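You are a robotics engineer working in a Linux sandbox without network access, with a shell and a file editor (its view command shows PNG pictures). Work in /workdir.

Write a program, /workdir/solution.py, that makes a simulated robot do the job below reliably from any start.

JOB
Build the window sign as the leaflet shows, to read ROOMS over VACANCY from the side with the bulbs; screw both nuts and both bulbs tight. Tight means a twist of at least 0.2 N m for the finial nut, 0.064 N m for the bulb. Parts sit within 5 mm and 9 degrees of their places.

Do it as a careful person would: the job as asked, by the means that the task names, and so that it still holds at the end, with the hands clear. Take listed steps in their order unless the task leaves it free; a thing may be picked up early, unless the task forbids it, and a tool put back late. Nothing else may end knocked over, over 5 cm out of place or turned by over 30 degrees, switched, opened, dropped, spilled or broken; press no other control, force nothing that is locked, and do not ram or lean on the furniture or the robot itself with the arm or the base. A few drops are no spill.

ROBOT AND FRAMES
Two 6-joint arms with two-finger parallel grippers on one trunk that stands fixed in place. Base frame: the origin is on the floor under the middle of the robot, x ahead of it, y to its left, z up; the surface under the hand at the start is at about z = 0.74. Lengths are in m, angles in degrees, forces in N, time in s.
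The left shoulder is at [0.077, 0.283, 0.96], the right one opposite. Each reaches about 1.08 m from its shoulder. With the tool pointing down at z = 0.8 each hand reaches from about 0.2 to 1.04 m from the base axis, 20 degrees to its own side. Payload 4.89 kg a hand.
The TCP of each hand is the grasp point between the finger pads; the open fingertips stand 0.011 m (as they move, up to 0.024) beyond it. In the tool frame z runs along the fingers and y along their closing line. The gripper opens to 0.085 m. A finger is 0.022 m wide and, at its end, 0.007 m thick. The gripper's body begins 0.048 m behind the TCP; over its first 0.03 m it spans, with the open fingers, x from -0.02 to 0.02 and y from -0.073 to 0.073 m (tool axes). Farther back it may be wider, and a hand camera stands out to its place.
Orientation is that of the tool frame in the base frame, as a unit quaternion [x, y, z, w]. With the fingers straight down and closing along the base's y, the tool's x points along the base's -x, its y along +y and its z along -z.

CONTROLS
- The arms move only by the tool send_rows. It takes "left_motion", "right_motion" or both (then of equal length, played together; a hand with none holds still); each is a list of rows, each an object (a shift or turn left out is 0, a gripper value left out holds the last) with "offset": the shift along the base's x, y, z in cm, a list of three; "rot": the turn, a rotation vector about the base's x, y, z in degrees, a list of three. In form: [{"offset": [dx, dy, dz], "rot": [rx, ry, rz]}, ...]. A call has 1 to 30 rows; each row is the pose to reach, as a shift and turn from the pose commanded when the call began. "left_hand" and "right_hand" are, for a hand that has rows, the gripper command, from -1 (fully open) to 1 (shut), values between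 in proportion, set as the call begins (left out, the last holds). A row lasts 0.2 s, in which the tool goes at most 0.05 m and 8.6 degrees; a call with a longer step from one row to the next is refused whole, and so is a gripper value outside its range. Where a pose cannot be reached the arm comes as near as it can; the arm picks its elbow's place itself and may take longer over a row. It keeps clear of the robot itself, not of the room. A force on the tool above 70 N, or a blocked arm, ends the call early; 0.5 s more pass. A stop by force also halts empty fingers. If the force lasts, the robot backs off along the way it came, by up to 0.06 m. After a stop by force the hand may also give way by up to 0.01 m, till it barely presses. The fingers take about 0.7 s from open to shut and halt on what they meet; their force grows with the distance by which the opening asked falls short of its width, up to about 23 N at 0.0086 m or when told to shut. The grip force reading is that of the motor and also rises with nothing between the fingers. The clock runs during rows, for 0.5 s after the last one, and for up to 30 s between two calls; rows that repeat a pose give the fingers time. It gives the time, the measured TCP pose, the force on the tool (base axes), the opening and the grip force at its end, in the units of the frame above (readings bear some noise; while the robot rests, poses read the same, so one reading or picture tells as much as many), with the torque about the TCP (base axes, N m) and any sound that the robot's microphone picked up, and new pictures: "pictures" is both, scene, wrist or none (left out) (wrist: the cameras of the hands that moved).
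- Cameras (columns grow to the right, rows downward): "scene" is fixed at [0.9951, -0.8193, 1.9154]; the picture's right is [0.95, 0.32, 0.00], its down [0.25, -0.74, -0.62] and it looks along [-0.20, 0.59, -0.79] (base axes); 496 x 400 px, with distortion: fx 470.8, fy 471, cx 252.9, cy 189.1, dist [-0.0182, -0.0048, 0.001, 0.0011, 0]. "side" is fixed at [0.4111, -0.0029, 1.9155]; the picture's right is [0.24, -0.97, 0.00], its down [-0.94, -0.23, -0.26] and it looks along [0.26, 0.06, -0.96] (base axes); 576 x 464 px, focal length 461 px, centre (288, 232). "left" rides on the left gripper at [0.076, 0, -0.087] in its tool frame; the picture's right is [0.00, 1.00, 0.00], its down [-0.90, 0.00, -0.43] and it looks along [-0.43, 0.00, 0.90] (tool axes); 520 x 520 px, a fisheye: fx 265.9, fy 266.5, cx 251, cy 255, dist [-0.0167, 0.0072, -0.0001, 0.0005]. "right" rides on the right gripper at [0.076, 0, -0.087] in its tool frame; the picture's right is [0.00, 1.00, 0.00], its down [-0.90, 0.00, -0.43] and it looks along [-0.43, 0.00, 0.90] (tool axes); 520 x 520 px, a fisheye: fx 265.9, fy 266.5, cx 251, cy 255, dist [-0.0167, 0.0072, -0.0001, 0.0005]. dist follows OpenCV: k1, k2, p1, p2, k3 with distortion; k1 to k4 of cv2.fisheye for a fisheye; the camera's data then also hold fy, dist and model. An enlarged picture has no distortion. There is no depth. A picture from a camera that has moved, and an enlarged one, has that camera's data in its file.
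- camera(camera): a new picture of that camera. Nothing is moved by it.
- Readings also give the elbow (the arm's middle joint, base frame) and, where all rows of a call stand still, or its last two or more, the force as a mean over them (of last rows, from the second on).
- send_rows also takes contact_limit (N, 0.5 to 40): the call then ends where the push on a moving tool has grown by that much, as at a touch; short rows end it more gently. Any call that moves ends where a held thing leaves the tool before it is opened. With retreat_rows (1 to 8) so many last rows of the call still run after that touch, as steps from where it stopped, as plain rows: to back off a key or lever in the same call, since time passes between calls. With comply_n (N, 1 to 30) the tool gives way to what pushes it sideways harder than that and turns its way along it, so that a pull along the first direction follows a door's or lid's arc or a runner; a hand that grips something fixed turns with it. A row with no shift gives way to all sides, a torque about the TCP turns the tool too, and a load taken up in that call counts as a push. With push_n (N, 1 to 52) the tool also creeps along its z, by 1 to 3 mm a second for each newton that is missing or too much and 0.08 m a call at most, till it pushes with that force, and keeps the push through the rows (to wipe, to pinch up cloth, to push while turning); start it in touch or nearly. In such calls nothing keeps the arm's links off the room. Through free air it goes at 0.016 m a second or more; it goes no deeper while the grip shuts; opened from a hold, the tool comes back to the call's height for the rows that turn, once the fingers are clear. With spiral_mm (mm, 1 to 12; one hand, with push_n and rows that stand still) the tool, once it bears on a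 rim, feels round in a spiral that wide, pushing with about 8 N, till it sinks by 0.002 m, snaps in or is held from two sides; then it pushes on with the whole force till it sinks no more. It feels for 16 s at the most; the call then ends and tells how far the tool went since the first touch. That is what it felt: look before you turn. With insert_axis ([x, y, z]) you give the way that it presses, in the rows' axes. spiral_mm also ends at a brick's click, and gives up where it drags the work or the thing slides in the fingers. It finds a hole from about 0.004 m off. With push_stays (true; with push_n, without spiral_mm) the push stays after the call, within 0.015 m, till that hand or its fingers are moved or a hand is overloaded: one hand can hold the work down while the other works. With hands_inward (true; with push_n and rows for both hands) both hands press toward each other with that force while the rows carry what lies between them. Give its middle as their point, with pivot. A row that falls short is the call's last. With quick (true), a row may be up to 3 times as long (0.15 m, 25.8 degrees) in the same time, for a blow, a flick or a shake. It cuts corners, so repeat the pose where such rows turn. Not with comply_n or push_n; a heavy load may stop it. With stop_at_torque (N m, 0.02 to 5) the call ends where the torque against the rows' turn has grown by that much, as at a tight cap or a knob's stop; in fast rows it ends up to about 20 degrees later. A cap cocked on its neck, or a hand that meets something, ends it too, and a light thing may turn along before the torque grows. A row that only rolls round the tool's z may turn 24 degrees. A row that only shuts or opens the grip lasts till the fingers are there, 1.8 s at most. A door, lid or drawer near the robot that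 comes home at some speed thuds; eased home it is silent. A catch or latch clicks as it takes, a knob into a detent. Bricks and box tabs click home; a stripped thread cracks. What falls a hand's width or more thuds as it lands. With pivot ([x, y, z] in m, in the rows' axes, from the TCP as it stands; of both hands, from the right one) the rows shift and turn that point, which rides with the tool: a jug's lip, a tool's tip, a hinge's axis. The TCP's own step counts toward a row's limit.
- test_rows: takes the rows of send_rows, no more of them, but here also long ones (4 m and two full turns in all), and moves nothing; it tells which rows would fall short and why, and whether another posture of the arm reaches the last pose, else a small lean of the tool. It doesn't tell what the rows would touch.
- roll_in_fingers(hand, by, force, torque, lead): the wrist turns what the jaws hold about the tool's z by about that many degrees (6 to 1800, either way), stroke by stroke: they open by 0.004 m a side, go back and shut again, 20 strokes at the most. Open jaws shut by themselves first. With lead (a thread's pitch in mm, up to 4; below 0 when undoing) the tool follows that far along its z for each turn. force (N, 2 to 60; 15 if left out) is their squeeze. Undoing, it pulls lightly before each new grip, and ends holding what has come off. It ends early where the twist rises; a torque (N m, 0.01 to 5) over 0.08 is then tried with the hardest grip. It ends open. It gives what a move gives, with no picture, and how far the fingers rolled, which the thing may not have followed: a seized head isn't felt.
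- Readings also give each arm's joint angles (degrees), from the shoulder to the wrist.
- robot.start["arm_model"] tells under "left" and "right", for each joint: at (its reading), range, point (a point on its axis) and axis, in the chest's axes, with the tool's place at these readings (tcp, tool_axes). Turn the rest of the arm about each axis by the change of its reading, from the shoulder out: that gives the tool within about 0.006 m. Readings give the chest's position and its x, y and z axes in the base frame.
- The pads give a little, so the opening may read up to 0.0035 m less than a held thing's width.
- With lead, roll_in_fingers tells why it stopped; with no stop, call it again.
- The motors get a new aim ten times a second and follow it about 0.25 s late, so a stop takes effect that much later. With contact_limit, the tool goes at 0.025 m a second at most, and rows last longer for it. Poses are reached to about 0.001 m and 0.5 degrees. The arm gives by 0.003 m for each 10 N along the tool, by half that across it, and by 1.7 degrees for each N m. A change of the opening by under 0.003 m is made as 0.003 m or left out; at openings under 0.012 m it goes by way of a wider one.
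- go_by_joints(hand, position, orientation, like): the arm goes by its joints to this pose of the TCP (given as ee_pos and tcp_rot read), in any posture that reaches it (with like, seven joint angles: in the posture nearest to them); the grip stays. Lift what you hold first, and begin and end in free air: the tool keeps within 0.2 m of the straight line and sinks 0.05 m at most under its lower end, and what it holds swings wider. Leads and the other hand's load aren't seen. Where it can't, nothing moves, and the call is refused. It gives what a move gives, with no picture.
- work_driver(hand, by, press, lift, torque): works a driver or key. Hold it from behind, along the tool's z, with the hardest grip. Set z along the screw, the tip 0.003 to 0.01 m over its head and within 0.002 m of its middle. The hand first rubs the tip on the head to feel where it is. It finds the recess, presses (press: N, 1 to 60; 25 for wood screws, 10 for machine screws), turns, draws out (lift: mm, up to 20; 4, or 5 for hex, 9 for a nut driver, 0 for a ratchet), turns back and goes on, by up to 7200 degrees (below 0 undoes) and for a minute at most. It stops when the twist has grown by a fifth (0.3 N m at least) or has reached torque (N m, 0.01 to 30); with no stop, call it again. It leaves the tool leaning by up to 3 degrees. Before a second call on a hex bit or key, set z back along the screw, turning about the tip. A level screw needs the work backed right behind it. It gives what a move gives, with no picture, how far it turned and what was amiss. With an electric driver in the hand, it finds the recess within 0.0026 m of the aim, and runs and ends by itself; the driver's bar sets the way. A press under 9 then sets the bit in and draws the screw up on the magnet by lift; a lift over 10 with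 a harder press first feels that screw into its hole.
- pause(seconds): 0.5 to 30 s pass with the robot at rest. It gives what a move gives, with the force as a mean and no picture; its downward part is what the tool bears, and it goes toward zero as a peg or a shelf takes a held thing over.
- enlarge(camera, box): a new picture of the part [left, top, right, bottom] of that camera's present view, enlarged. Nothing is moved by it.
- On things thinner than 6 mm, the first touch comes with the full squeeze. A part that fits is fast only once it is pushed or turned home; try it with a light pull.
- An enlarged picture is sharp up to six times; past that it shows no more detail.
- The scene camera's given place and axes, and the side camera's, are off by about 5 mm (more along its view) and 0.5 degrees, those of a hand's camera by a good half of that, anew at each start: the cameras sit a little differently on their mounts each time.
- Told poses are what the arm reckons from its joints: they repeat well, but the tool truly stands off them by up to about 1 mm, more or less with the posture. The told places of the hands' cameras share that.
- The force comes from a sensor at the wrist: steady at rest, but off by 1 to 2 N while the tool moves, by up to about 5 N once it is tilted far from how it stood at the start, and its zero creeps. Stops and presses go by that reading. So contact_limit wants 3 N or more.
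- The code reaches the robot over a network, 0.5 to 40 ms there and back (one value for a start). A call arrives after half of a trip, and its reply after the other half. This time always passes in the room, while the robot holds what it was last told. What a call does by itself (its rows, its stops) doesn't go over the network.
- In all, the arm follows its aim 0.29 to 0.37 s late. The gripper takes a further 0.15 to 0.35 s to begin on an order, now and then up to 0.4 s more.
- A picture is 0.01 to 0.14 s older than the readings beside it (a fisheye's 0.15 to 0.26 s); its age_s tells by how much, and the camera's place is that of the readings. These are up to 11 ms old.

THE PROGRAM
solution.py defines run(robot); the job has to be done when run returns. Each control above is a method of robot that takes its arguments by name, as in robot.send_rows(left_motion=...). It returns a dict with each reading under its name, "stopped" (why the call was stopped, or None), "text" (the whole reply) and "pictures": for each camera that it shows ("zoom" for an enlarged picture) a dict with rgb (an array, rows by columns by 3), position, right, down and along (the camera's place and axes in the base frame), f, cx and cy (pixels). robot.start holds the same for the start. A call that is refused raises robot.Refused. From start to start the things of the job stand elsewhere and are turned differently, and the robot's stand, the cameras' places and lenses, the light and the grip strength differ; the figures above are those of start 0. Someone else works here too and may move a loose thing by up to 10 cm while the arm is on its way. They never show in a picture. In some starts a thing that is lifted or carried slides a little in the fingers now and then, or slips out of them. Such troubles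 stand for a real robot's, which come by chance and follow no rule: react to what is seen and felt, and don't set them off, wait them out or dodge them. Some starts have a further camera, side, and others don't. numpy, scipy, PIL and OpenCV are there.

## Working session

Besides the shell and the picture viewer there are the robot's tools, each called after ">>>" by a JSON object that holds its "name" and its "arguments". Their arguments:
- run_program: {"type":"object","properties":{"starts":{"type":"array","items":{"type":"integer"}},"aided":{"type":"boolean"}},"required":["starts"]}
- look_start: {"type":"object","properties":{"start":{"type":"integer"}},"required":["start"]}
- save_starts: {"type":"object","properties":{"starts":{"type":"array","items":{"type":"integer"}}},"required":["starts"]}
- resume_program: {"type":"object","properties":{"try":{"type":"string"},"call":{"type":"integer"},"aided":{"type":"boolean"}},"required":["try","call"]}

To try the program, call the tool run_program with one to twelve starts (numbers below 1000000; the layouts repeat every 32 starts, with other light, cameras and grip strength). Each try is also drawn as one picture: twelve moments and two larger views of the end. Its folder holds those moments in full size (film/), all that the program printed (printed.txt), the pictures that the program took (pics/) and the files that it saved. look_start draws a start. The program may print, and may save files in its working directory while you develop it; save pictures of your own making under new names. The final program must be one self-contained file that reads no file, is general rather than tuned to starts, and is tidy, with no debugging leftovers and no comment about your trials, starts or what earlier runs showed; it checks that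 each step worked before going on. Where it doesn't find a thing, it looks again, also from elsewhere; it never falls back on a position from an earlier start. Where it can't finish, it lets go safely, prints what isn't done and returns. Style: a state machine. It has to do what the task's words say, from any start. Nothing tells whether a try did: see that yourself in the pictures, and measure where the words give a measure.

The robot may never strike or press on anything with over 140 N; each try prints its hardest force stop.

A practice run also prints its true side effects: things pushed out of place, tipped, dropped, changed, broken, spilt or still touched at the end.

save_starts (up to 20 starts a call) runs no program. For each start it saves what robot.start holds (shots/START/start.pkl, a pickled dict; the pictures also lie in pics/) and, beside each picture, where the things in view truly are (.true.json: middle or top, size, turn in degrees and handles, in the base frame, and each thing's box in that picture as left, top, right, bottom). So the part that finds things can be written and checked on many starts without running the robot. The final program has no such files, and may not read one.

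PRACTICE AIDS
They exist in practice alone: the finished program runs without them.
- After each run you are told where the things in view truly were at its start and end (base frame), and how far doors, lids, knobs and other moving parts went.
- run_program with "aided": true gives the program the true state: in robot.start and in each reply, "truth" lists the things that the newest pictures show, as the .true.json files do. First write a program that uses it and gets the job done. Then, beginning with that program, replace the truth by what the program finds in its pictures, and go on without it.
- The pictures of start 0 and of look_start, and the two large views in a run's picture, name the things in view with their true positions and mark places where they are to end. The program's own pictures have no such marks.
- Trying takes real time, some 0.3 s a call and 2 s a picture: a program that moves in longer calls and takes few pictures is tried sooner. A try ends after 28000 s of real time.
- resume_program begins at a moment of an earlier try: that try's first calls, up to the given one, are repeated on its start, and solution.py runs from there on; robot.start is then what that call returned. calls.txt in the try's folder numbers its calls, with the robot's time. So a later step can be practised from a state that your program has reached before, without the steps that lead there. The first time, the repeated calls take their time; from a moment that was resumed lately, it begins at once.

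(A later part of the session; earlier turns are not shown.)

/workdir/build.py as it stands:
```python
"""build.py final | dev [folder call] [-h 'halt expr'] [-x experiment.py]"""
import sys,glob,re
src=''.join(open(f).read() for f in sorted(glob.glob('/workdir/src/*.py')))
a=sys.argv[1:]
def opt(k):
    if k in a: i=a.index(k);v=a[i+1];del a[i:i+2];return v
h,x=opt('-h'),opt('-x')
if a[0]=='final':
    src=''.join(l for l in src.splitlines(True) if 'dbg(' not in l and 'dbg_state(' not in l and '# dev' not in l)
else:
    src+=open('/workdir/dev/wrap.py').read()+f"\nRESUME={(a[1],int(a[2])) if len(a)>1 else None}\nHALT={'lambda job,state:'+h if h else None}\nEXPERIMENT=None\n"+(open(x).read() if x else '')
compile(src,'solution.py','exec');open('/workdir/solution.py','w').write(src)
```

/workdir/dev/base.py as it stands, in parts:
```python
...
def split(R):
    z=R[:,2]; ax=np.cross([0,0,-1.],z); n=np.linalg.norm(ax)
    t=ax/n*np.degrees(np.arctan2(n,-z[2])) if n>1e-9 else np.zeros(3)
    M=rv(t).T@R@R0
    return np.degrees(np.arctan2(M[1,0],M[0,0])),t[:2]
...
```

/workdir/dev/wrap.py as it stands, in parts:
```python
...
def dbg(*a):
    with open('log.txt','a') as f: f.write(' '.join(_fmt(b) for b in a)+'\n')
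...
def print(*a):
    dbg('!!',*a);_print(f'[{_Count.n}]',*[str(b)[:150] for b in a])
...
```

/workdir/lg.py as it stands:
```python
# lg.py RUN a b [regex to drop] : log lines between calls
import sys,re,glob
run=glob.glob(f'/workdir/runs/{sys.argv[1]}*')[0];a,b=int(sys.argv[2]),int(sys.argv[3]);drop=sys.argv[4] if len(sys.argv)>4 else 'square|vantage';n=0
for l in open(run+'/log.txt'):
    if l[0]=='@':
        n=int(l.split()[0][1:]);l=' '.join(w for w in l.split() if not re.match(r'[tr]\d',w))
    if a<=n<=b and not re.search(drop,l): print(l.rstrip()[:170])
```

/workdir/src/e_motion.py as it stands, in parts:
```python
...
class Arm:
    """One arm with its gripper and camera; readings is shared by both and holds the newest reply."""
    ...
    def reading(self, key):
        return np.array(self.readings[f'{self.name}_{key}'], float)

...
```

>>> {"name": "run_program", "arguments": {"starts": [130,131,132,133,134,135,142,143], "aided": true}}

```text
start 130: the program ran to its end; ended at 1807 s after 723 calls; force stops 0; side effects: none; picture: runs/031_start130/film.png
truly, at the start (base frame, m): sign foot middle [0.66, -0.083, 0.803], turned 88.0 degrees; letter v tile middle [0.662, 0.315, 0.772], turned -166.0 degrees; letter a tile middle [0.766, 0.026, 0.772], turned 108.0 degrees; letter c tile middle [0.835, 0.299, 0.772], turned -176.0 degrees; letter a tile middle [0.87, 0.013, 0.772], turned 160.0 degrees; letter n tile middle [0.498, 0.331, 0.772], turned 7.0 degrees; letter c tile middle [0.499, 0.265, 0.772], turned -70.0 degrees; letter y tile middle [0.778, 0.159, 0.772], turned -1.0 degrees; top rail middle [0.541, -0.051, 0.75], turned -92.0 degrees; rooms board middle [0.814, -0.398, 0.786], turned -97.0 degrees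; pillar middle [0.482, -0.26, 0.773], turned 117.0 degrees; pillar middle [0.598, -0.326, 0.773], turned -147.0 degrees; finial nut middle [0.478, -0.069, 0.754], turned 41.0 degrees; bulb middle [0.479, -0.425, 0.752], turned -136.0 degrees; finial nut middle [0.885, -0.127, 0.754], turned 71.0 degrees; bulb middle [0.54, -0.364, 0.752], turned 8.0 degrees
truly, at the end (base frame, m): sign foot middle [0.66, -0.083, 0.803], turned 88.0 degrees; letter v tile middle [0.635, -0.217, 0.8], turned 88.0 degrees; letter a tile middle [0.638, -0.172, 0.8], turned 88.0 degrees; letter c tile middle [0.644, 0.008, 0.8], turned 88.0 degrees; letter a tile middle [0.641, -0.082, 0.8], turned 88.0 degrees; letter n tile middle [0.642, -0.037, 0.8], turned 88.0 degrees; letter c tile middle [0.639, -0.127, 0.8], turned 88.0 degrees; letter y tile middle [0.645, 0.053, 0.8], turned 88.0 degrees; top rail middle [0.639, -0.082, 0.844], turned -92.0 degrees; rooms board middle [0.64, -0.083, 0.883], turned 88.0 degrees; pillar middle [0.646, 0.1, 0.801], turned 178.0 degrees; pillar middle [0.634, -0.264, 0.801], turned 147.0 degrees; finial nut middle [0.646, 0.1, 0.868], turned 37.0 degrees; bulb middle [0.698, 0.098, 0.794], turned -41.0 degrees; finial nut middle [0.633, -0.264, 0.868], turned 48.0 degrees; bulb middle [0.685, -0.266, 0.794], turned -27.0 degrees
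[723] The sign is built.
real 1218 calls 723 pics 210

start 131: the program ran to its end; ended at 2048 s after 833 calls; force stops 0; side effects: none; picture: runs/031_start131/film.png
truly, at the start (base frame, m): sign foot middle [0.793, -0.078, 0.803], turned -94.0 degrees; letter v tile middle [0.842, 0.404, 0.772], turned 125.0 degrees; letter a tile middle [0.69, 0.193, 0.772], turned -9.0 degrees; letter c tile middle [0.683, 0.24, 0.772], turned 157.0 degrees; letter a tile middle [0.963, 0.069, 0.772], turned -135.0 degrees; letter n tile middle [0.86, 0.317, 0.772], turned -90.0 degrees; letter c tile middle [0.899, 0.106, 0.772], turned 112.0 degrees; letter y tile middle [0.699, 0.354, 0.772], turned 164.0 degrees; top rail middle [0.541, -0.17, 0.75], turned 90.0 degrees; rooms board middle [0.822, -0.421, 0.786], turned -96.0 degrees; pillar middle [0.904, -0.369, 0.773], turned 158.0 degrees; pillar middle [0.609, -0.392, 0.773], turned -25.0 degrees; finial nut middle [0.659, -0.146, 0.754], turned -66.0 degrees; bulb middle [0.625, -0.212, 0.752], turned 106.0 degrees; finial nut middle [0.667, -0.01, 0.754], turned -58.0 degrees; bulb middle [0.716, -0.384, 0.752], turned -175.0 degrees
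truly, at the end (base frame, m): sign foot middle [0.792, -0.078, 0.803], turned -95.0 degrees; letter v tile middle [0.822, 0.055, 0.8], turned -95.0 degrees; letter a tile middle [0.819, 0.009, 0.8], turned -94.0 degrees; letter c tile middle [0.815, -0.034, 0.8], turned -95.0 degrees; letter a tile middle [0.811, -0.08, 0.8], turned -95.0 degrees; letter n tile middle [0.808, -0.124, 0.8], turned -95.0 degrees; letter c tile middle [0.804, -0.169, 0.8], turned -95.0 degrees; letter y tile middle [0.801, -0.214, 0.8], turned -95.0 degrees; top rail middle [0.812, -0.079, 0.844], turned 85.0 degrees; rooms board middle [0.813, -0.079, 0.883], turned -95.0 degrees; pillar middle [0.826, 0.101, 0.801], turned 100.0 degrees; pillar middle [0.797, -0.261, 0.801], turned -88.0 degrees; finial nut middle [0.827, 0.102, 0.868], turned -63.0 degrees; bulb middle [0.746, -0.257, 0.794], turned 128.0 degrees; finial nut middle [0.798, -0.261, 0.868], turned -83.0 degrees; bulb middle [0.775, 0.106, 0.794], turned -122.0 degrees
[298] inspect: the tile Y does not sit
[833] The sign is built.
real 1373 calls 833 pics 250

start 132: the program ran to its end; ended at 1856 s after 723 calls; force stops 0; side effects: none; picture: runs/031_start132/film.png
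truly, at the start (base frame, m): sign foot middle [0.771, 0.01, 0.803], turned -90.0 degrees; letter v tile middle [0.878, 0.211, 0.772], turned 12.0 degrees; letter a tile middle [0.53, 0.308, 0.772], turned 162.0 degrees; letter c tile middle [0.671, 0.134, 0.772], turned 18.0 degrees; letter a tile middle [0.706, 0.524, 0.772], turned -18.0 degrees; letter n tile middle [0.627, 0.555, 0.772], turned -26.0 degrees; letter c tile middle [0.908, 0.441, 0.772], turned 163.0 degrees; letter y tile middle [0.603, 0.156, 0.772], turned -179.0 degrees; top rail middle [0.533, 0.049, 0.75], turned -87.0 degrees; rooms board middle [0.868, -0.347, 0.786], turned -104.0 degrees; pillar middle [0.524, -0.422, 0.773], turned 174.0 degrees; pillar middle [0.569, -0.252, 0.773], turned 135.0 degrees; finial nut middle [0.63, -0.301, 0.754], turned -46.0 degrees; bulb middle [0.712, -0.563, 0.752], turned 50.0 degrees; finial nut middle [0.578, -0.314, 0.754], turned 104.0 degrees; bulb middle [0.774, -0.287, 0.752], turned 148.0 degrees
truly, at the end (base frame, m): sign foot middle [0.771, 0.01, 0.803], turned -91.0 degrees; letter v tile middle [0.791, 0.145, 0.8], turned -90.0 degrees; letter a tile middle [0.79, 0.101, 0.8], turned -90.0 degrees; letter c tile middle [0.789, -0.08, 0.8], turned -90.0 degrees; letter a tile middle [0.79, 0.01, 0.8], turned -90.0 degrees; letter n tile middle [0.789, -0.035, 0.8], turned -90.0 degrees; letter c tile middle [0.791, 0.056, 0.8], turned -90.0 degrees; letter y tile middle [0.789, -0.124, 0.8], turned -90.0 degrees; top rail middle [0.79, 0.011, 0.844], turned -91.0 degrees; rooms board middle [0.79, 0.01, 0.883], turned -91.0 degrees; pillar middle [0.789, -0.172, 0.801], turned 130.0 degrees; pillar middle [0.793, 0.192, 0.801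], turned 104.0 degrees; finial nut middle [0.792, 0.192, 0.868], turned -104.0 degrees; bulb middle [0.737, -0.171, 0.794], turned 112.0 degrees; finial nut middle [0.789, -0.172, 0.868], turned 97.0 degrees; bulb middle [0.74, 0.193, 0.794], turned 168.0 degrees
[452] approach: stopped in row 7 (left hand): the held thing left the tool; the commanded pose is now the measured one
[723] The sign is built.
real 1254 calls 723 pics 216

start 133: the program ran to its end; ended at 1850 s after 738 calls; force stops 0; side effects: none; picture: runs/031_start133/film.png
truly, at the start (base frame, m): sign foot middle [0.768, 0.06, 0.803], turned -90.0 degrees; letter v tile middle [0.603, 0.257, 0.772], turned -87.0 degrees; letter a tile middle [0.639, 0.135, 0.772], turned -105.0 degrees; letter c tile middle [0.534, 0.414, 0.772], turned 137.0 degrees; letter a tile middle [0.918, 0.157, 0.772], turned -102.0 degrees; letter n tile middle [0.684, 0.538, 0.772], turned 158.0 degrees; letter c tile middle [0.868, 0.363, 0.772], turned 124.0 degrees; letter y tile middle [0.918, 0.225, 0.772], turned -180.0 degrees; top rail middle [0.535, -0.026, 0.75], turned 86.0 degrees; rooms board middle [0.881, -0.229, 0.786], turned -98.0 degrees; pillar middle [0.969, -0.347, 0.773], turned 63.0 degrees; pillar middle [0.915, -0.057, 0.773], turned 151.0 degrees; finial nut middle [0.632, -0.182, 0.754], turned 71.0 degrees; bulb middle [0.654, -0.426, 0.752], turned -103.0 degrees; finial nut middle [0.598, -0.445, 0.754], turned 4.0 degrees; bulb middle [0.617, -0.014, 0.752], turned -54.0 degrees
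truly, at the end (base frame, m): sign foot middle [0.767, 0.06, 0.803], turned -90.0 degrees; letter v tile middle [0.787, 0.194, 0.8], turned -90.0 degrees; letter a tile middle [0.787, 0.06, 0.8], turned -89.0 degrees; letter c tile middle [0.787, 0.105, 0.8], turned -90.0 degrees; letter a tile middle [0.786, 0.149, 0.8], turned -90.0 degrees; letter n tile middle [0.787, 0.015, 0.8], turned -90.0 degrees; letter c tile middle [0.787, -0.03, 0.8], turned -90.0 degrees; letter y tile middle [0.787, -0.075, 0.8], turned -90.0 degrees; top rail middle [0.787, 0.06, 0.844], turned 90.0 degrees; rooms board middle [0.787, 0.06, 0.883], turned -90.0 degrees; pillar middle [0.787, 0.241, 0.801], turned 67.0 degrees; pillar middle [0.788, -0.122, 0.801], turned -173.0 degrees; finial nut middle [0.787, 0.242, 0.868], turned 80.0 degrees; bulb middle [0.736, -0.122, 0.794], turned -144.0 degrees; finial nut middle [0.788, -0.122, 0.868], turned 4.0 degrees; bulb middle [0.735, 0.242, 0.794], turned -71.0 degrees
[611] pick: the nut is not where it was
[738] The sign is built.
real 1248 calls 738 pics 217

start 134: the program ran to its end; ended at 1789 s after 702 calls; force stops 0; side effects: none; picture: runs/031_start134/film.png
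truly, at the start (base frame, m): sign foot middle [0.839, -0.058, 0.803], turned -93.0 degrees; letter v tile middle [0.727, 0.167, 0.772], turned 22.0 degrees; letter a tile middle [0.738, 0.042, 0.772], turned 127.0 degrees; letter c tile middle [0.596, 0.342, 0.772], turned 46.0 degrees; letter a tile middle [0.719, 0.443, 0.772], turned -120.0 degrees; letter n tile middle [0.747, 0.329, 0.772], turned 129.0 degrees; letter c tile middle [0.677, 0.044, 0.772], turned -85.0 degrees; letter y tile middle [0.582, 0.459, 0.772], turned 163.0 degrees; top rail middle [0.601, -0.09, 0.75], turned -91.0 degrees; rooms board middle [0.869, -0.43, 0.786], turned -86.0 degrees; pillar middle [0.668, -0.195, 0.773], turned -41.0 degrees; pillar middle [0.581, -0.385, 0.773], turned -116.0 degrees; finial nut middle [0.708, -0.313, 0.754], turned -136.0 degrees; bulb middle [0.614, -0.523, 0.752], turned -69.0 degrees; finial nut middle [1.041, -0.315, 0.754], turned -55.0 degrees; bulb middle [0.656, -0.38, 0.752], turned -153.0 degrees
truly, at the end (base frame, m): sign foot middle [0.838, -0.058, 0.803], turned -93.0 degrees; letter v tile middle [0.864, 0.076, 0.8], turned -93.0 degrees; letter a tile middle [0.857, -0.058, 0.8], turned -93.0 degrees; letter c tile middle [0.86, -0.014, 0.8], turned -93.0 degrees; letter a tile middle [0.862, 0.032, 0.8], turned -93.0 degrees; letter n tile middle [0.856, -0.103, 0.8], turned -93.0 degrees; letter c tile middle [0.854, -0.149, 0.8], turned -93.0 degrees; letter y tile middle [0.851, -0.193, 0.8], turned -93.0 degrees; top rail middle [0.859, -0.059, 0.844], turned 87.0 degrees; rooms board middle [0.859, -0.059, 0.883], turned -93.0 degrees; pillar middle [0.867, 0.123, 0.801], turned -71.0 degrees; pillar middle [0.849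, -0.24, 0.801], turned -43.0 degrees; finial nut middle [0.849, -0.24, 0.868], turned -140.0 degrees; bulb middle [0.815, 0.126, 0.794], turned -151.0 degrees; finial nut middle [0.867, 0.123, 0.868], turned -55.0 degrees; bulb middle [0.797, -0.238, 0.794], turned 122.0 degrees
[702] The sign is built.
real 1224 calls 702 pics 203

start 135: the program ran to its end; ended at 3492 s after 1115 calls; force stops 0; side effects: none; picture: runs/031_start135/film.png
truly, at the start (base frame, m): sign foot middle [0.822, -0.061, 0.803], turned -90.0 degrees; letter v tile middle [0.922, -0.039, 0.772], turned -52.0 degrees; letter a tile middle [0.942, 0.147, 0.772], turned 92.0 degrees; letter c tile middle [0.941, 0.255, 0.772], turned -2.0 degrees; letter a tile middle [1.018, 0.216, 0.772], turned 127.0 degrees; letter n tile middle [0.581, 0.276, 0.772], turned 34.0 degrees; letter c tile middle [0.705, 0.142, 0.772], turned 23.0 degrees; letter y tile middle [0.606, 0.458, 0.772], turned 104.0 degrees; top rail middle [0.609, -0.094, 0.75], turned -92.0 degrees; rooms board middle [0.839, -0.41, 0.786], turned -76.0 degrees; pillar middle [0.943, -0.327, 0.773], turned -117.0 degrees; pillar middle [0.937, -0.256, 0.773], turned -82.0 degrees; finial nut middle [0.71, -0.028, 0.754], turned -149.0 degrees; bulb middle [0.685, -0.505, 0.752], turned -173.0 degrees; finial nut middle [0.93, -0.197, 0.754], turned 18.0 degrees; bulb middle [0.674, -0.231, 0.752], turned -170.0 degrees
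truly, at the end (base frame, m): sign foot middle [0.821, -0.061, 0.803], turned -90.0 degrees; letter v tile middle [0.841, 0.074, 0.8], turned -91.0 degrees; letter a tile middle [0.841, 0.028, 0.8], turned -90.0 degrees; letter c tile middle [0.841, -0.017, 0.8], turned -90.0 degrees; letter a tile middle [0.841, -0.062, 0.8], turned -90.0 degrees; letter n tile middle [0.841, -0.107, 0.8], turned -90.0 degrees; letter c tile middle [0.84, -0.152, 0.8], turned -90.0 degrees; letter y tile middle [0.841, -0.196, 0.8], turned -90.0 degrees; top rail middle [0.841, -0.062, 0.844], turned -90.0 degrees; rooms board middle [0.841, -0.062, 0.883], turned -90.0 degrees; pillar middle [0.842, 0.12, 0.801], turned -164.0 degrees; pillar middle [0.841, -0.244, 0.801], turned -147.0 degrees; finial nut middle [0.841, 0.121, 0.868], turned 126.0 degrees; bulb middle [0.789, 0.121, 0.794], turned -120.0 degrees; finial nut middle [0.841, -0.243, 0.868], turned -161.0 degrees; bulb middle [0.789, -0.243, 0.794], turned 118.0 degrees
[503] pick: stopped in row 3 (right hand): the held thing left the tool; the commanded pose is now the measured one
[528] approach: stopped in row 6 (right hand): the held thing left the tool; the commanded pose is now the measured one
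[552] draw_out: the pillar cannot be reached
[574] examine: the pillar is not where it was
[612] approach: stopped in row 7 (right hand): the held thing left the tool; the commanded pose is now the measured one
[827] tighten: the left nut is not tight yet
[904] tighten: the left nut is not tight yet
[1027] tighten: the right nut is not tight yet
[1115] The sign is built.
real 2174 calls 1115 pics 303

start 142: the program ran to its end; ended at 2096 s after 890 calls; force stops 0; side effects: none; picture: runs/031_start142/film.png
truly, at the start (base frame, m): sign foot middle [0.724, -0.039, 0.803], turned -91.0 degrees; letter v tile middle [0.829, -0.057, 0.772], turned -33.0 degrees; letter a tile middle [0.487, 0.198, 0.772], turned -143.0 degrees; letter c tile middle [0.5, 0.36, 0.772], turned -37.0 degrees; letter a tile middle [0.648, 0.289, 0.772], turned 134.0 degrees; letter n tile middle [0.84, 0.248, 0.772], turned 62.0 degrees; letter c tile middle [0.856, 0.156, 0.772], turned 25.0 degrees; letter y tile middle [0.623, 0.431, 0.772], turned -61.0 degrees; top rail middle [0.546, -0.061, 0.75], turned 81.0 degrees; rooms board middle [0.862, -0.339, 0.786], turned -113.0 degrees; pillar middle [0.535, -0.342, 0.773], turned 74.0 degrees; pillar middle [0.626, -0.113, 0.773], turned 163.0 degrees; finial nut middle [0.591, -0.354, 0.754], turned -109.0 degrees; bulb middle [0.578, -0.532, 0.752], turned 141.0 degrees; finial nut middle [0.748, -0.327, 0.754], turned -149.0 degrees; bulb middle [0.475, -0.424, 0.752], turned -46.0 degrees
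truly, at the end (base frame, m): sign foot middle [0.724, -0.046, 0.803], turned -92.0 degrees; letter v tile middle [0.748, 0.088, 0.8], turned -92.0 degrees; letter a tile middle [0.746, 0.043, 0.8], turned -92.0 degrees; letter c tile middle [0.741, -0.137, 0.8], turned -92.0 degrees; letter a tile middle [0.744, -0.047, 0.8], turned -92.0 degrees; letter n tile middle [0.743, -0.092, 0.8], turned -92.0 degrees; letter c tile middle [0.745, -0.002, 0.8], turned -92.0 degrees; letter y tile middle [0.739, -0.182, 0.8], turned -92.0 degrees; top rail middle [0.744, -0.047, 0.844], turned 88.0 degrees; rooms board middle [0.744, -0.047, 0.883], turned -92.0 degrees; pillar middle [0.739, -0.228, 0.801], turned 22.0 degrees; pillar middle [0.751, 0.135, 0.801], turned 128.0 degrees; finial nut middle [0.739, -0.229, 0.868], turned -111.0 degrees; bulb middle [0.698, 0.137, 0.794], turned 166.0 degrees; finial nut middle [0.75, 0.135, 0.868], turned -54.0 degrees; bulb middle [0.687, -0.227, 0.794], turned -157.0 degrees
[627] insert: the rail does not go into its seat
[890] The sign is built.
real 1434 calls 890 pics 267

start 143: the program ran to its end; ended at 2829 s after 918 calls; force stops 0; side effects: none; picture: runs/031_start143/film.png
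truly, at the start (base frame, m): sign foot middle [0.854, -0.007, 0.803], turned -89.0 degrees; letter v tile middle [0.643, 0.343, 0.772], turned 129.0 degrees; letter a tile middle [0.796, 0.261, 0.772], turned -53.0 degrees; letter c tile middle [0.686, 0.507, 0.772], turned -159.0 degrees; letter a tile middle [0.949, 0.198, 0.772], turned -135.0 degrees; letter n tile middle [0.763, 0.492, 0.772], turned 18.0 degrees; letter c tile middle [0.791, 0.374, 0.772], turned 34.0 degrees; letter y tile middle [0.741, 0.097, 0.772], turned -66.0 degrees; top rail middle [0.667, -0.041, 0.75], turned -86.0 degrees; rooms board middle [0.982, -0.343, 0.786], turned -73.0 degrees; pillar middle [0.667, -0.338, 0.773], turned 122.0 degrees; pillar middle [0.733, -0.182, 0.773], turned 101.0 degrees; finial nut middle [0.832, -0.3, 0.754], turned -169.0 degrees; bulb middle [1.01, -0.203, 0.752], turned 78.0 degrees; finial nut middle [0.691, -0.46, 0.754], turned -14.0 degrees; bulb middle [0.837, -0.429, 0.752], turned -14.0 degrees
truly, at the end (base frame, m): sign foot middle [0.854, -0.007, 0.803], turned -89.0 degrees; letter v tile middle [0.869, 0.129, 0.8], turned -89.0 degrees; letter a tile middle [0.871, 0.083, 0.8], turned -88.0 degrees; letter c tile middle [0.872, 0.038, 0.8], turned -89.0 degrees; letter a tile middle [0.873, -0.006, 0.8], turned -88.0 degrees; letter n tile middle [0.873, -0.052, 0.8], turned -89.0 degrees; letter c tile middle [0.875, -0.097, 0.8], turned -88.0 degrees; letter y tile middle [0.876, -0.141, 0.8], turned -89.0 degrees; top rail middle [0.874, -0.006, 0.844], turned 91.0 degrees; rooms board middle [0.873, -0.006, 0.883], turned -89.0 degrees; pillar middle [0.878, -0.189, 0.801], turned -173.0 degrees; pillar middle [0.87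, 0.175, 0.801], turned 82.0 degrees; finial nut middle [0.87, 0.175, 0.868], turned 126.0 degrees; bulb middle [0.826, -0.19, 0.794], turned -68.0 degrees; finial nut middle [0.878, -0.189, 0.868], turned 19.0 degrees; bulb middle [0.818, 0.174, 0.794], turned -127.0 degrees
[624] tighten: the right nut is not tight yet
[789] tighten: the left nut is not tight yet
[918] The sign is built.
real 1714 calls 918 pics 240
```

```bash
cd /workdir; python lg.py 031_start143 560 900 'square|vantage|regard|sight|peck|round' | cut -c1-200 | head -70
```

```text
@561 p177 choose nut
@561 p177 tighten nut
  refit nut [879.17 -188.63 875.2] [-0.66 0.11 0.06] [-0 -0 0.01] 0.93 T[0.5 0.5 -0.7] 40/0
  screw right 360 220
  gauge right nut [0.28 0.44 0.47] [-2.07 0.59 0] 0.68
!! tighten: the right nut is not tight yet
@624 p180 recover nut
  gone ()
@633 p184 inspect nut
  gauge right nut [0.14 0.75 0.77] [1.42 0.84 -0] 0.67
@636 p186 choose nut
@636 p186 tighten nut
  refit nut [878.51 -188.52 868.04] [-0.14 -0.34 -0.06] [0 -0 0.02] 0.95 T[0.4 0.1 -0] 22/0
  screw right 360 220
  rolled 1670.00 16.00 the twist at the wrist rose to the torque asked for 41.50 [0.74 -0.44 0.01] (-19.34,[0.02 0.11 -0])
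  gauge right nut [-0.06 -0.03 0.54] [-2.42 0.17 -0] 0.72
@675 p189 choose nut
@675 p189 examine nut
  refit nut [833.18 -300.21 754.29] [-0.84 0.18 -0.2] [-0 -0 0.03] 0.94 T[0.3 -0 0.1] -169/0
@679 p191 plan nut
  plan right None 5.99 pick (3.33,[-0 -0 0]) place [704 75 740] (30.00,[0 -0 0]) [0 0 3]
@679 p191 pick nut
  refit nut [832.34 -300.03 754.1] [-0.25 0.02 -0.11] [-0 0 0.01] 0.93 T[0.1 -0 -0] -169/0
  shut 26.40 [-1.1 0.6 0.7] 20.40
@687 p193 deliver nut
@687 p193 set_down nut
@696 p195 choose nut
@696 p195 examine nut
  refit nut [704 75 754.3] [0.33 0.33 -0.05] [-0 -0 -0] 0.98 T[0.3 0.3 0.2] -142/0
@700 p197 plan nut
  plan left left nut 4.86 pick (-14.99,[-0 -0 0]) place [869.76 175.03 860.15] (-11.04,[-0.02 -0.02 0]) [0 0 5]
@700 p197 pick nut
  refit nut [704.33 75.33 754.25] [-0.68 0.46 -0.03] [0 0 -0.02] 0.92 T[-0.4 0.8 0.2] -142/0
  shut 26.90 [-0.2 -0.1 1.1] 21.10
@710 p199 deliver nut
@710 p199 approach nut
@714 p201 insert nut
  lowered 0.70 [0.32 0.5] [0.24 0.07 -0.08] [-0.3 2.3 0.9] [-0.04 0.04 0.01]
  height 0.75
@723 p204 inspect nut
  gauge left nut [-0.49 0.13 8.37] [0.21 0.05 0] 0.93
@726 p206 choose nut
@726 p206 tighten nut
  refit nut [869 175.07 875.46] [0.22 0.62 0.12] [-0 -0 0.02] 0.93 T[-0.8 0.7 -0.4] 147/0
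  screw left 360 220
  gauge left nut [0.35 -0.13 0.93] [0.18 -0.01 0] 0.94
!! tighten: the left nut is not tight yet
@789 p209 recover nut
  gone ()
@799 p213 inspect nut
  gauge left nut [0.22 0.06 0.7] [0.33 0.17 -0] 0.81
@803 p215 choose nut
@803 p215 tighten nut
  refit nut [869.22 175.69 867.79] [0.2 -0.03 0.01] [0 -0 0.04] 0.92 T[-0.6 0.7 -0.2] 130/0
  screw left 360 220
  rolled 1921.00 51.00 the twist at the wrist rose to the torque asked for 41.50 [-0.01 -0.46 -0.42] (-21.79,[-0.25 -0.07 0])
  gauge left nut [0.23 -0.55 1.18] [0.09 -0.04 0] 0.93
@846 p218 choose nut
@846 p218 examine board
  refit board [983.33 -343.46 785.95] [-0.47 -0.98 -0.09] [0 -0 0.05] 0.90 T[0.9 -1.4 -0.1] -73/0
  board side -0.03 0.04
@854 p220 plan board
  plan right None 65.18 pick (106.67,[-28.74 -8.61 0]) place [704 -30 740] (-60.00,[25.98 15 -0]) [4 0 47.07]
@854 p220 pick board
  refit board [982.86 -344.45 785.86] [-0.61 0.29 0.04] [0 -0 -0.03] 0.99 T[0.2 -1.2 -0.1] -73/0
  shut 7.90 [-1 1 0.2] 20.60
@862 p222 deliver board
@862 p222 set_down board
@872 p224 choose board
@872 p224 examine board
```

```bash
cd /workdir && python lg.py 031_start135 760 1100 'square|vantage|regard|sight|peck|round' | cut -c1-200 | head -70
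```

```text
@761 p242 inspect nut
  gauge left nut [0.16 0.21 7.93] [0.39 0.17 0] 0.68
@764 p244 choose nut
@764 p244 tighten nut
  refit nut [842.21 119.57 874.77] [-0.24 -0.36 0.38] [-0 -0 0.02] 0.91 T[-0 -1.8 -0.9] 148/0
  screw left 360 220
  gauge left nut [-0.04 -0.03 0.83] [-0.47 0.38 -0] 0.86
!! tighten: the left nut is not tight yet
@827 p247 recover nut
  gone ()
@837 p251 inspect nut
  gauge left nut [-0.17 0.12 0.69] [0.38 -0.04 0] 0.81
@841 p253 choose nut
@841 p253 tighten nut
  refit nut [841.97 119.22 867.53] [-0.2 0.3 0.04] [0 -0 -0.01] 0.92 T[-0.2 -1.5 -0.4] 130/0
  screw left 360 220
  gauge left nut [-0.08 0.04 0.49] [-0.91 0.44 -0] 0.78
!! tighten: the left nut is not tight yet
@904 p256 recover nut
  gone ()
@914 p260 inspect nut
  gauge left nut [0.18 0.03 1] [0.55 0.23 -0] 0.80
@918 p262 choose nut
@918 p262 tighten nut
  refit nut [841.76 119.51 867.84] [-0.43 0.23 -0.01] [-0 -0 0.02] 0.94 T[0.3 -1.3 -0.2] 126/0
  screw left 360 220
  rolled 304.00 84.00 the twist at the wrist rose to the torque asked for 40.90 [-0.12 0.75 -0.17] (-24.01,[0 -0 0])
  gauge left nut [0.12 0.23 0.61] [-0.56 0.27 -0] 0.81
@931 p265 choose nut
@931 p265 examine nut
  refit nut [931.06 -197.31 754.31] [-0.67 -0.02 -0.04] [-0 0 0.03] 0.93 T[0.4 -0.3 0.3] 18/0
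@938 p267 plan nut
  plan right right nut 10.65 pick (154.70,[-0 -0 0]) place [840.92 -244.26 859.97] (-3.46,[-0.02 -0.03 0]) [0 0 5]
@938 p267 pick nut
  refit nut [930.39 -197.33 754.27] [-0.05 -0.02 0.11] [0 -0 -0.03] 0.92 T[0.3 -0.3 0.4] 18/0
  shut 26.40 [0.4 0.5 0.2] 20.70
@947 p269 deliver nut
@947 p269 approach nut
@952 p271 insert nut
  lowered 1.46 [0.34 -0.06] [0.11 -0.23 0.07] [0 1 2.7] [-0.06 0.05 0.03]
  height 1.39
@961 p274 inspect nut
  gauge right nut [0.18 0.11 8.54] [-2.78 -0.07 -0] 0.73
@964 p276 choose nut
@964 p276 tighten nut
  refit nut [841.95 -243.69 875.61] [-0.22 -0.08 0.17] [-0 -0 0.01] 0.91 T[0.7 -0.8 -0.2] -144/0
  screw right 360 220
  gauge right nut [0.3 0.36 1.08] [-2.02 0.23 0] 0.72
!! tighten: the right nut is not tight yet
@1027 p279 recover nut
  gone ()
@1036 p283 inspect nut
  gauge right nut [0.15 0.58 1.54] [0.56 0.09 0] 0.74
@1039 p285 choose nut
@1039 p285 tighten nut
  refit nut [841.73 -243.78 868.61] [-0.16 -0.03 -0.09] [-0 -0 0.02] 0.94 T[0.6 -0.8 0.5] -159/0
  screw right 360 220
  rolled 1340.00 20.00 the twist at the wrist rose to the torque asked for 41.20 [0.13 0.01 -0.8] (-19.34,[0.11 -0.02 0])
  gauge right nut [0.23 0.08 1.33] [-2.26 0.15 -0] 0.74
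@1072 p288 choose nut
@1072 p288 examine board
  refit board [840.57 -411.43 785.95] [-0.05 0.06 -0.49] [-0 -0 -0.01] 0.98 T[1.5 -1.4 -0.5] -76/0
  board side -0.03 0.04
@1076 p290 plan board
  plan right board 3.50 pick (-76.32,[-0 -0 0]) place [841.62 -61.82 842.71] (-90.01,[-0.02 -0.03 0]) [0 0 46]
@1076 p290 pick board
  refit board [840.51 -411.37 785.46] [-0.61 0.62 -0.16] [0 -0 0.06] 0.98 T[0.9 -0.8 -0.7] -76/0
  shut 8.10 [-0.2 -0.4 0.1] 21.10
@1085 p292 deliver board
@1085 p292 approach board
```

```bash
cd /workdir && cat > dev/x_roll.py <<'E'
_oc=Arm.call
def _call(self,control,**kw):
    r=_oc(self,control,**kw)
    if control=='roll_in_fingers':
        dbg('  ROLL',kw['by'],r['fingers rolled'],r['stopped'],self.reading('moment'),self.reading('grasp_force'),[l for l in r['text'].split('\n') if not l.startswith(('left','right','chest','time'))])
    return r
Arm.call=_call
E
python build.py dev 031_start143 561 -h "state in('recover','choose') and _Count.n>570" -x dev/x_roll.py; sed -n 560,630p runs/031_start143/calls.txt | grep roll | awk '{printf "%s ", $2}'
```

```text
1248.9 1260.8 1272.7 1284.2 1296.1 1308.3 1319.8 1331.5 1343.4 1355.0 1366.5 1378.1 1389.7 1401.2 1412.9 1424.8 1436.4 1448.2 1460.1 1471.7 1493.4 1506.0 1527.6 1548.8 1570.1 1591.7 1613.2 1634.2 
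```

>>> {"name": "resume_program", "arguments": {"try": "031_start143", "call": 561, "aided": true}}

```text
start 143: the program ran to its end; ended at 1652 s after 63 calls; force stops 0; side effects: none; picture: runs/032_start143/film.png
truly, at the start (base frame, m): sign foot middle [0.854, -0.007, 0.803], turned -89.0 degrees; letter v tile middle [0.643, 0.343, 0.772], turned 129.0 degrees; letter a tile middle [0.796, 0.261, 0.772], turned -53.0 degrees; letter c tile middle [0.686, 0.507, 0.772], turned -159.0 degrees; letter a tile middle [0.949, 0.198, 0.772], turned -135.0 degrees; letter n tile middle [0.763, 0.492, 0.772], turned 18.0 degrees; letter c tile middle [0.791, 0.374, 0.772], turned 34.0 degrees; letter y tile middle [0.741, 0.097, 0.772], turned -66.0 degrees; top rail middle [0.667, -0.041, 0.75], turned -86.0 degrees; rooms board middle [0.982, -0.343, 0.786], turned -73.0 degrees; pillar middle [0.667, -0.338, 0.773], turned 122.0 degrees; pillar middle [0.733, -0.182, 0.773], turned 101.0 degrees; finial nut middle [0.832, -0.3, 0.754], turned -169.0 degrees; bulb middle [1.01, -0.203, 0.752], turned 78.0 degrees; finial nut middle [0.691, -0.46, 0.754], turned -14.0 degrees; bulb middle [0.837, -0.429, 0.752], turned -14.0 degrees
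truly, at the end (base frame, m): sign foot middle [0.854, -0.007, 0.803], turned -89.0 degrees; letter v tile middle [0.87, 0.129, 0.8], turned -89.0 degrees; letter a tile middle [0.871, 0.083, 0.8], turned -88.0 degrees; letter c tile middle [0.872, 0.038, 0.8], turned -89.0 degrees; letter a tile middle [0.874, -0.006, 0.8], turned -88.0 degrees; letter n tile middle [0.874, -0.052, 0.8], turned -89.0 degrees; letter c tile middle [0.875, -0.097, 0.8], turned -88.0 degrees; letter y tile middle [0.877, -0.141, 0.8], turned -89.0 degrees; top rail middle [0.874, -0.006, 0.844], turned 91.0 degrees; rooms board middle [0.982, -0.343, 0.786], turned -73.0 degrees; pillar middle [0.878, -0.189, 0.801], turned -173.0 degrees; pillar middle [0.87, 0.175, 0.801], turned 82.0 degrees; finial nut middle [0.832, -0.3, 0.754], turned -169.0 degrees; bulb middle [0.826, -0.19, 0.794], turned -68.0 degrees; finial nut middle [0.878, -0.189, 0.868], turned 24.0 degrees; bulb middle [0.818, 0.174, 0.794], turned -127.0 degrees
[624] tighten: the right nut is not tight yet
[624] halted
real 712 calls 624 pics 180
```

```bash
cd /workdir && grep ROLL runs/032_start143/log.txt | cut -c1-420 | sed -n '1,2p;17,30p'
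```

```text
  ROLL 110 110.00 None [0.08 -0.05 0] 0.10 (fingers rolled: 110.0,strokes: 2)
  ROLL 110 110.00 None [0.06 0.02 0] 0.20 (fingers rolled: 110.0,strokes: 2)
  ROLL 110 110.00 None [0.02 -0.12 0.01] 0.10 (fingers rolled: 110.0,strokes: 2)
  ROLL 110 110.00 None [0.02 -0.12 0] 0.10 (fingers rolled: 110.0,strokes: 2)
  ROLL 110 110.00 None [0 -0.11 0] 0.10 (fingers rolled: 110.0,strokes: 2)
  ROLL 110 110.00 None [0.1 -0.11 0] 0.10 (fingers rolled: 110.0,strokes: 2)
  ROLL 110 110.00 None [-0.09 -0.13 0.01] 0.10 (fingers rolled: 110.0,strokes: 3)
  ROLL 110 110.00 None [-0.02 -0.1 0.01] 0.10 (fingers rolled: 110.0,strokes: 3)
  ROLL 110 110.00 None [0.06 -0.19 0.01] 0.10 (fingers rolled: 110.0,strokes: 3)
  ROLL 110 110.00 None [0.02 -0.1 0] 0.00 (fingers rolled: 110.0,strokes: 3)
  ROLL 110 110.00 None [0.12 -0.12 0.01] 0.10 (fingers rolled: 110.0,strokes: 3)
  ROLL 110 110.00 None [0 -0.08 0.02] 0.00 (fingers rolled: 110.0,strokes: 3)
  ROLL 110 110.00 None [-0.07 -0.04 0] 0.10 (fingers rolled: 110.0,strokes: 3)
  ROLL 110 110.00 None [0.1 -0.08 0] 0.00 (fingers rolled: 110.0,strokes: 3)
```

```bash
cd /workdir && python - <<'E'
import glob,re,numpy as np
out=[]
for run in sorted(glob.glob('runs/0[12][0-9]_*')+glob.glob('runs/03[01]_*')):
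    try: L=open(run+'/log.txt').read()
    except: continue
    f=[float(l.split()[-1]) for l in L.splitlines() if l.startswith('  shut ') and float(l.split()[1])>5 and re.search(r'\] [\d.]+$',l)]
    r=[l.split()[1][:-3] for l in L.splitlines() if l.startswith('  rolled')]
    if len(f)>8: out.append((round(float(np.median(f)),1),run[5:],r,L.count('not tight')))
for o in sorted(out): print(*o)
E
```

```text
19.9 029_start76 [] 0
20.7 031_start143 ['1068', '1069', '1670', '1921'] 2
20.8 031_start135 ['1070', '1076', '304', '1340'] 3
21.8 025_start44 [] 0
22.7 025_start40 [] 0
24.7 031_start131 ['1069', '1069', '2514', '2220'] 0
25.7 024_start37 ['1070', '1088', '2220', '2220'] 0
26.8 028_start74 [] 0
27.7 029_start78 [] 0
27.7 030_start105 ['1077', '1070', '2152', '2152'] 0
27.8 028_start73 [] 0
28.0 030_start107 ['1068', '1068', '2151', '2178'] 0
28.6 025_start45 [] 0
28.8 028_start72 [] 0
28.8 029_start77 [] 0
28.9 030_start97 ['1070', '1060', '2152', '2152'] 0
30.6 019_start34 ['1068', '1068'] 0
30.9 024_start34 ['1068', '1078', '2151', '2151'] 0
30.9 031_start142 ['1067', '1068', '2151', '2220'] 0
31.9 025_start42 [] 0
32.6 029_start79 [] 0
33.8 030_start96 ['1060', '1069', '2220', '2220'] 0
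33.8 031_start133 ['1070', '1070', '2151', '2152'] 0
34.9 030_start108 ['1067', '1067', '2220', '2151'] 0
37.9 024_start39 ['1070', '1070', '2220', '2151'] 0
38.7 031_start134 ['1069', '1069', '2152', '2220'] 0
38.9 019_start36 ['1068', '1068'] 0
39.0 024_start36 ['1076', '1060', '2220', '2220'] 0
39.7 030_start106 ['1069', '1068', '2151', '2151'] 0
39.8 024_start38 ['1069', '1069', '2151', '2151'] 0
39.8 025_start41 [] 0
39.9 031_start132 ['1068', '1068', '2151', '2151'] 0
40.7 019_start33 ['1068', '1067', '2151', '2220'] 0
40.9 018_start32 ['1069', '1070', '2152'] 0
41.9 030_start109 ['1069', '1069', '2152', '2152'] 0
42.7 030_start104 ['1068', '1068', '2151', '2151'] 0
42.8 028_start75 [] 0
42.9 019_start35 ['1068', '1068'] 0
42.9 024_start35 ['1060', '1068'] 0
42.9 031_start130 ['1069', '1060', '2152', '2151'] 0
```

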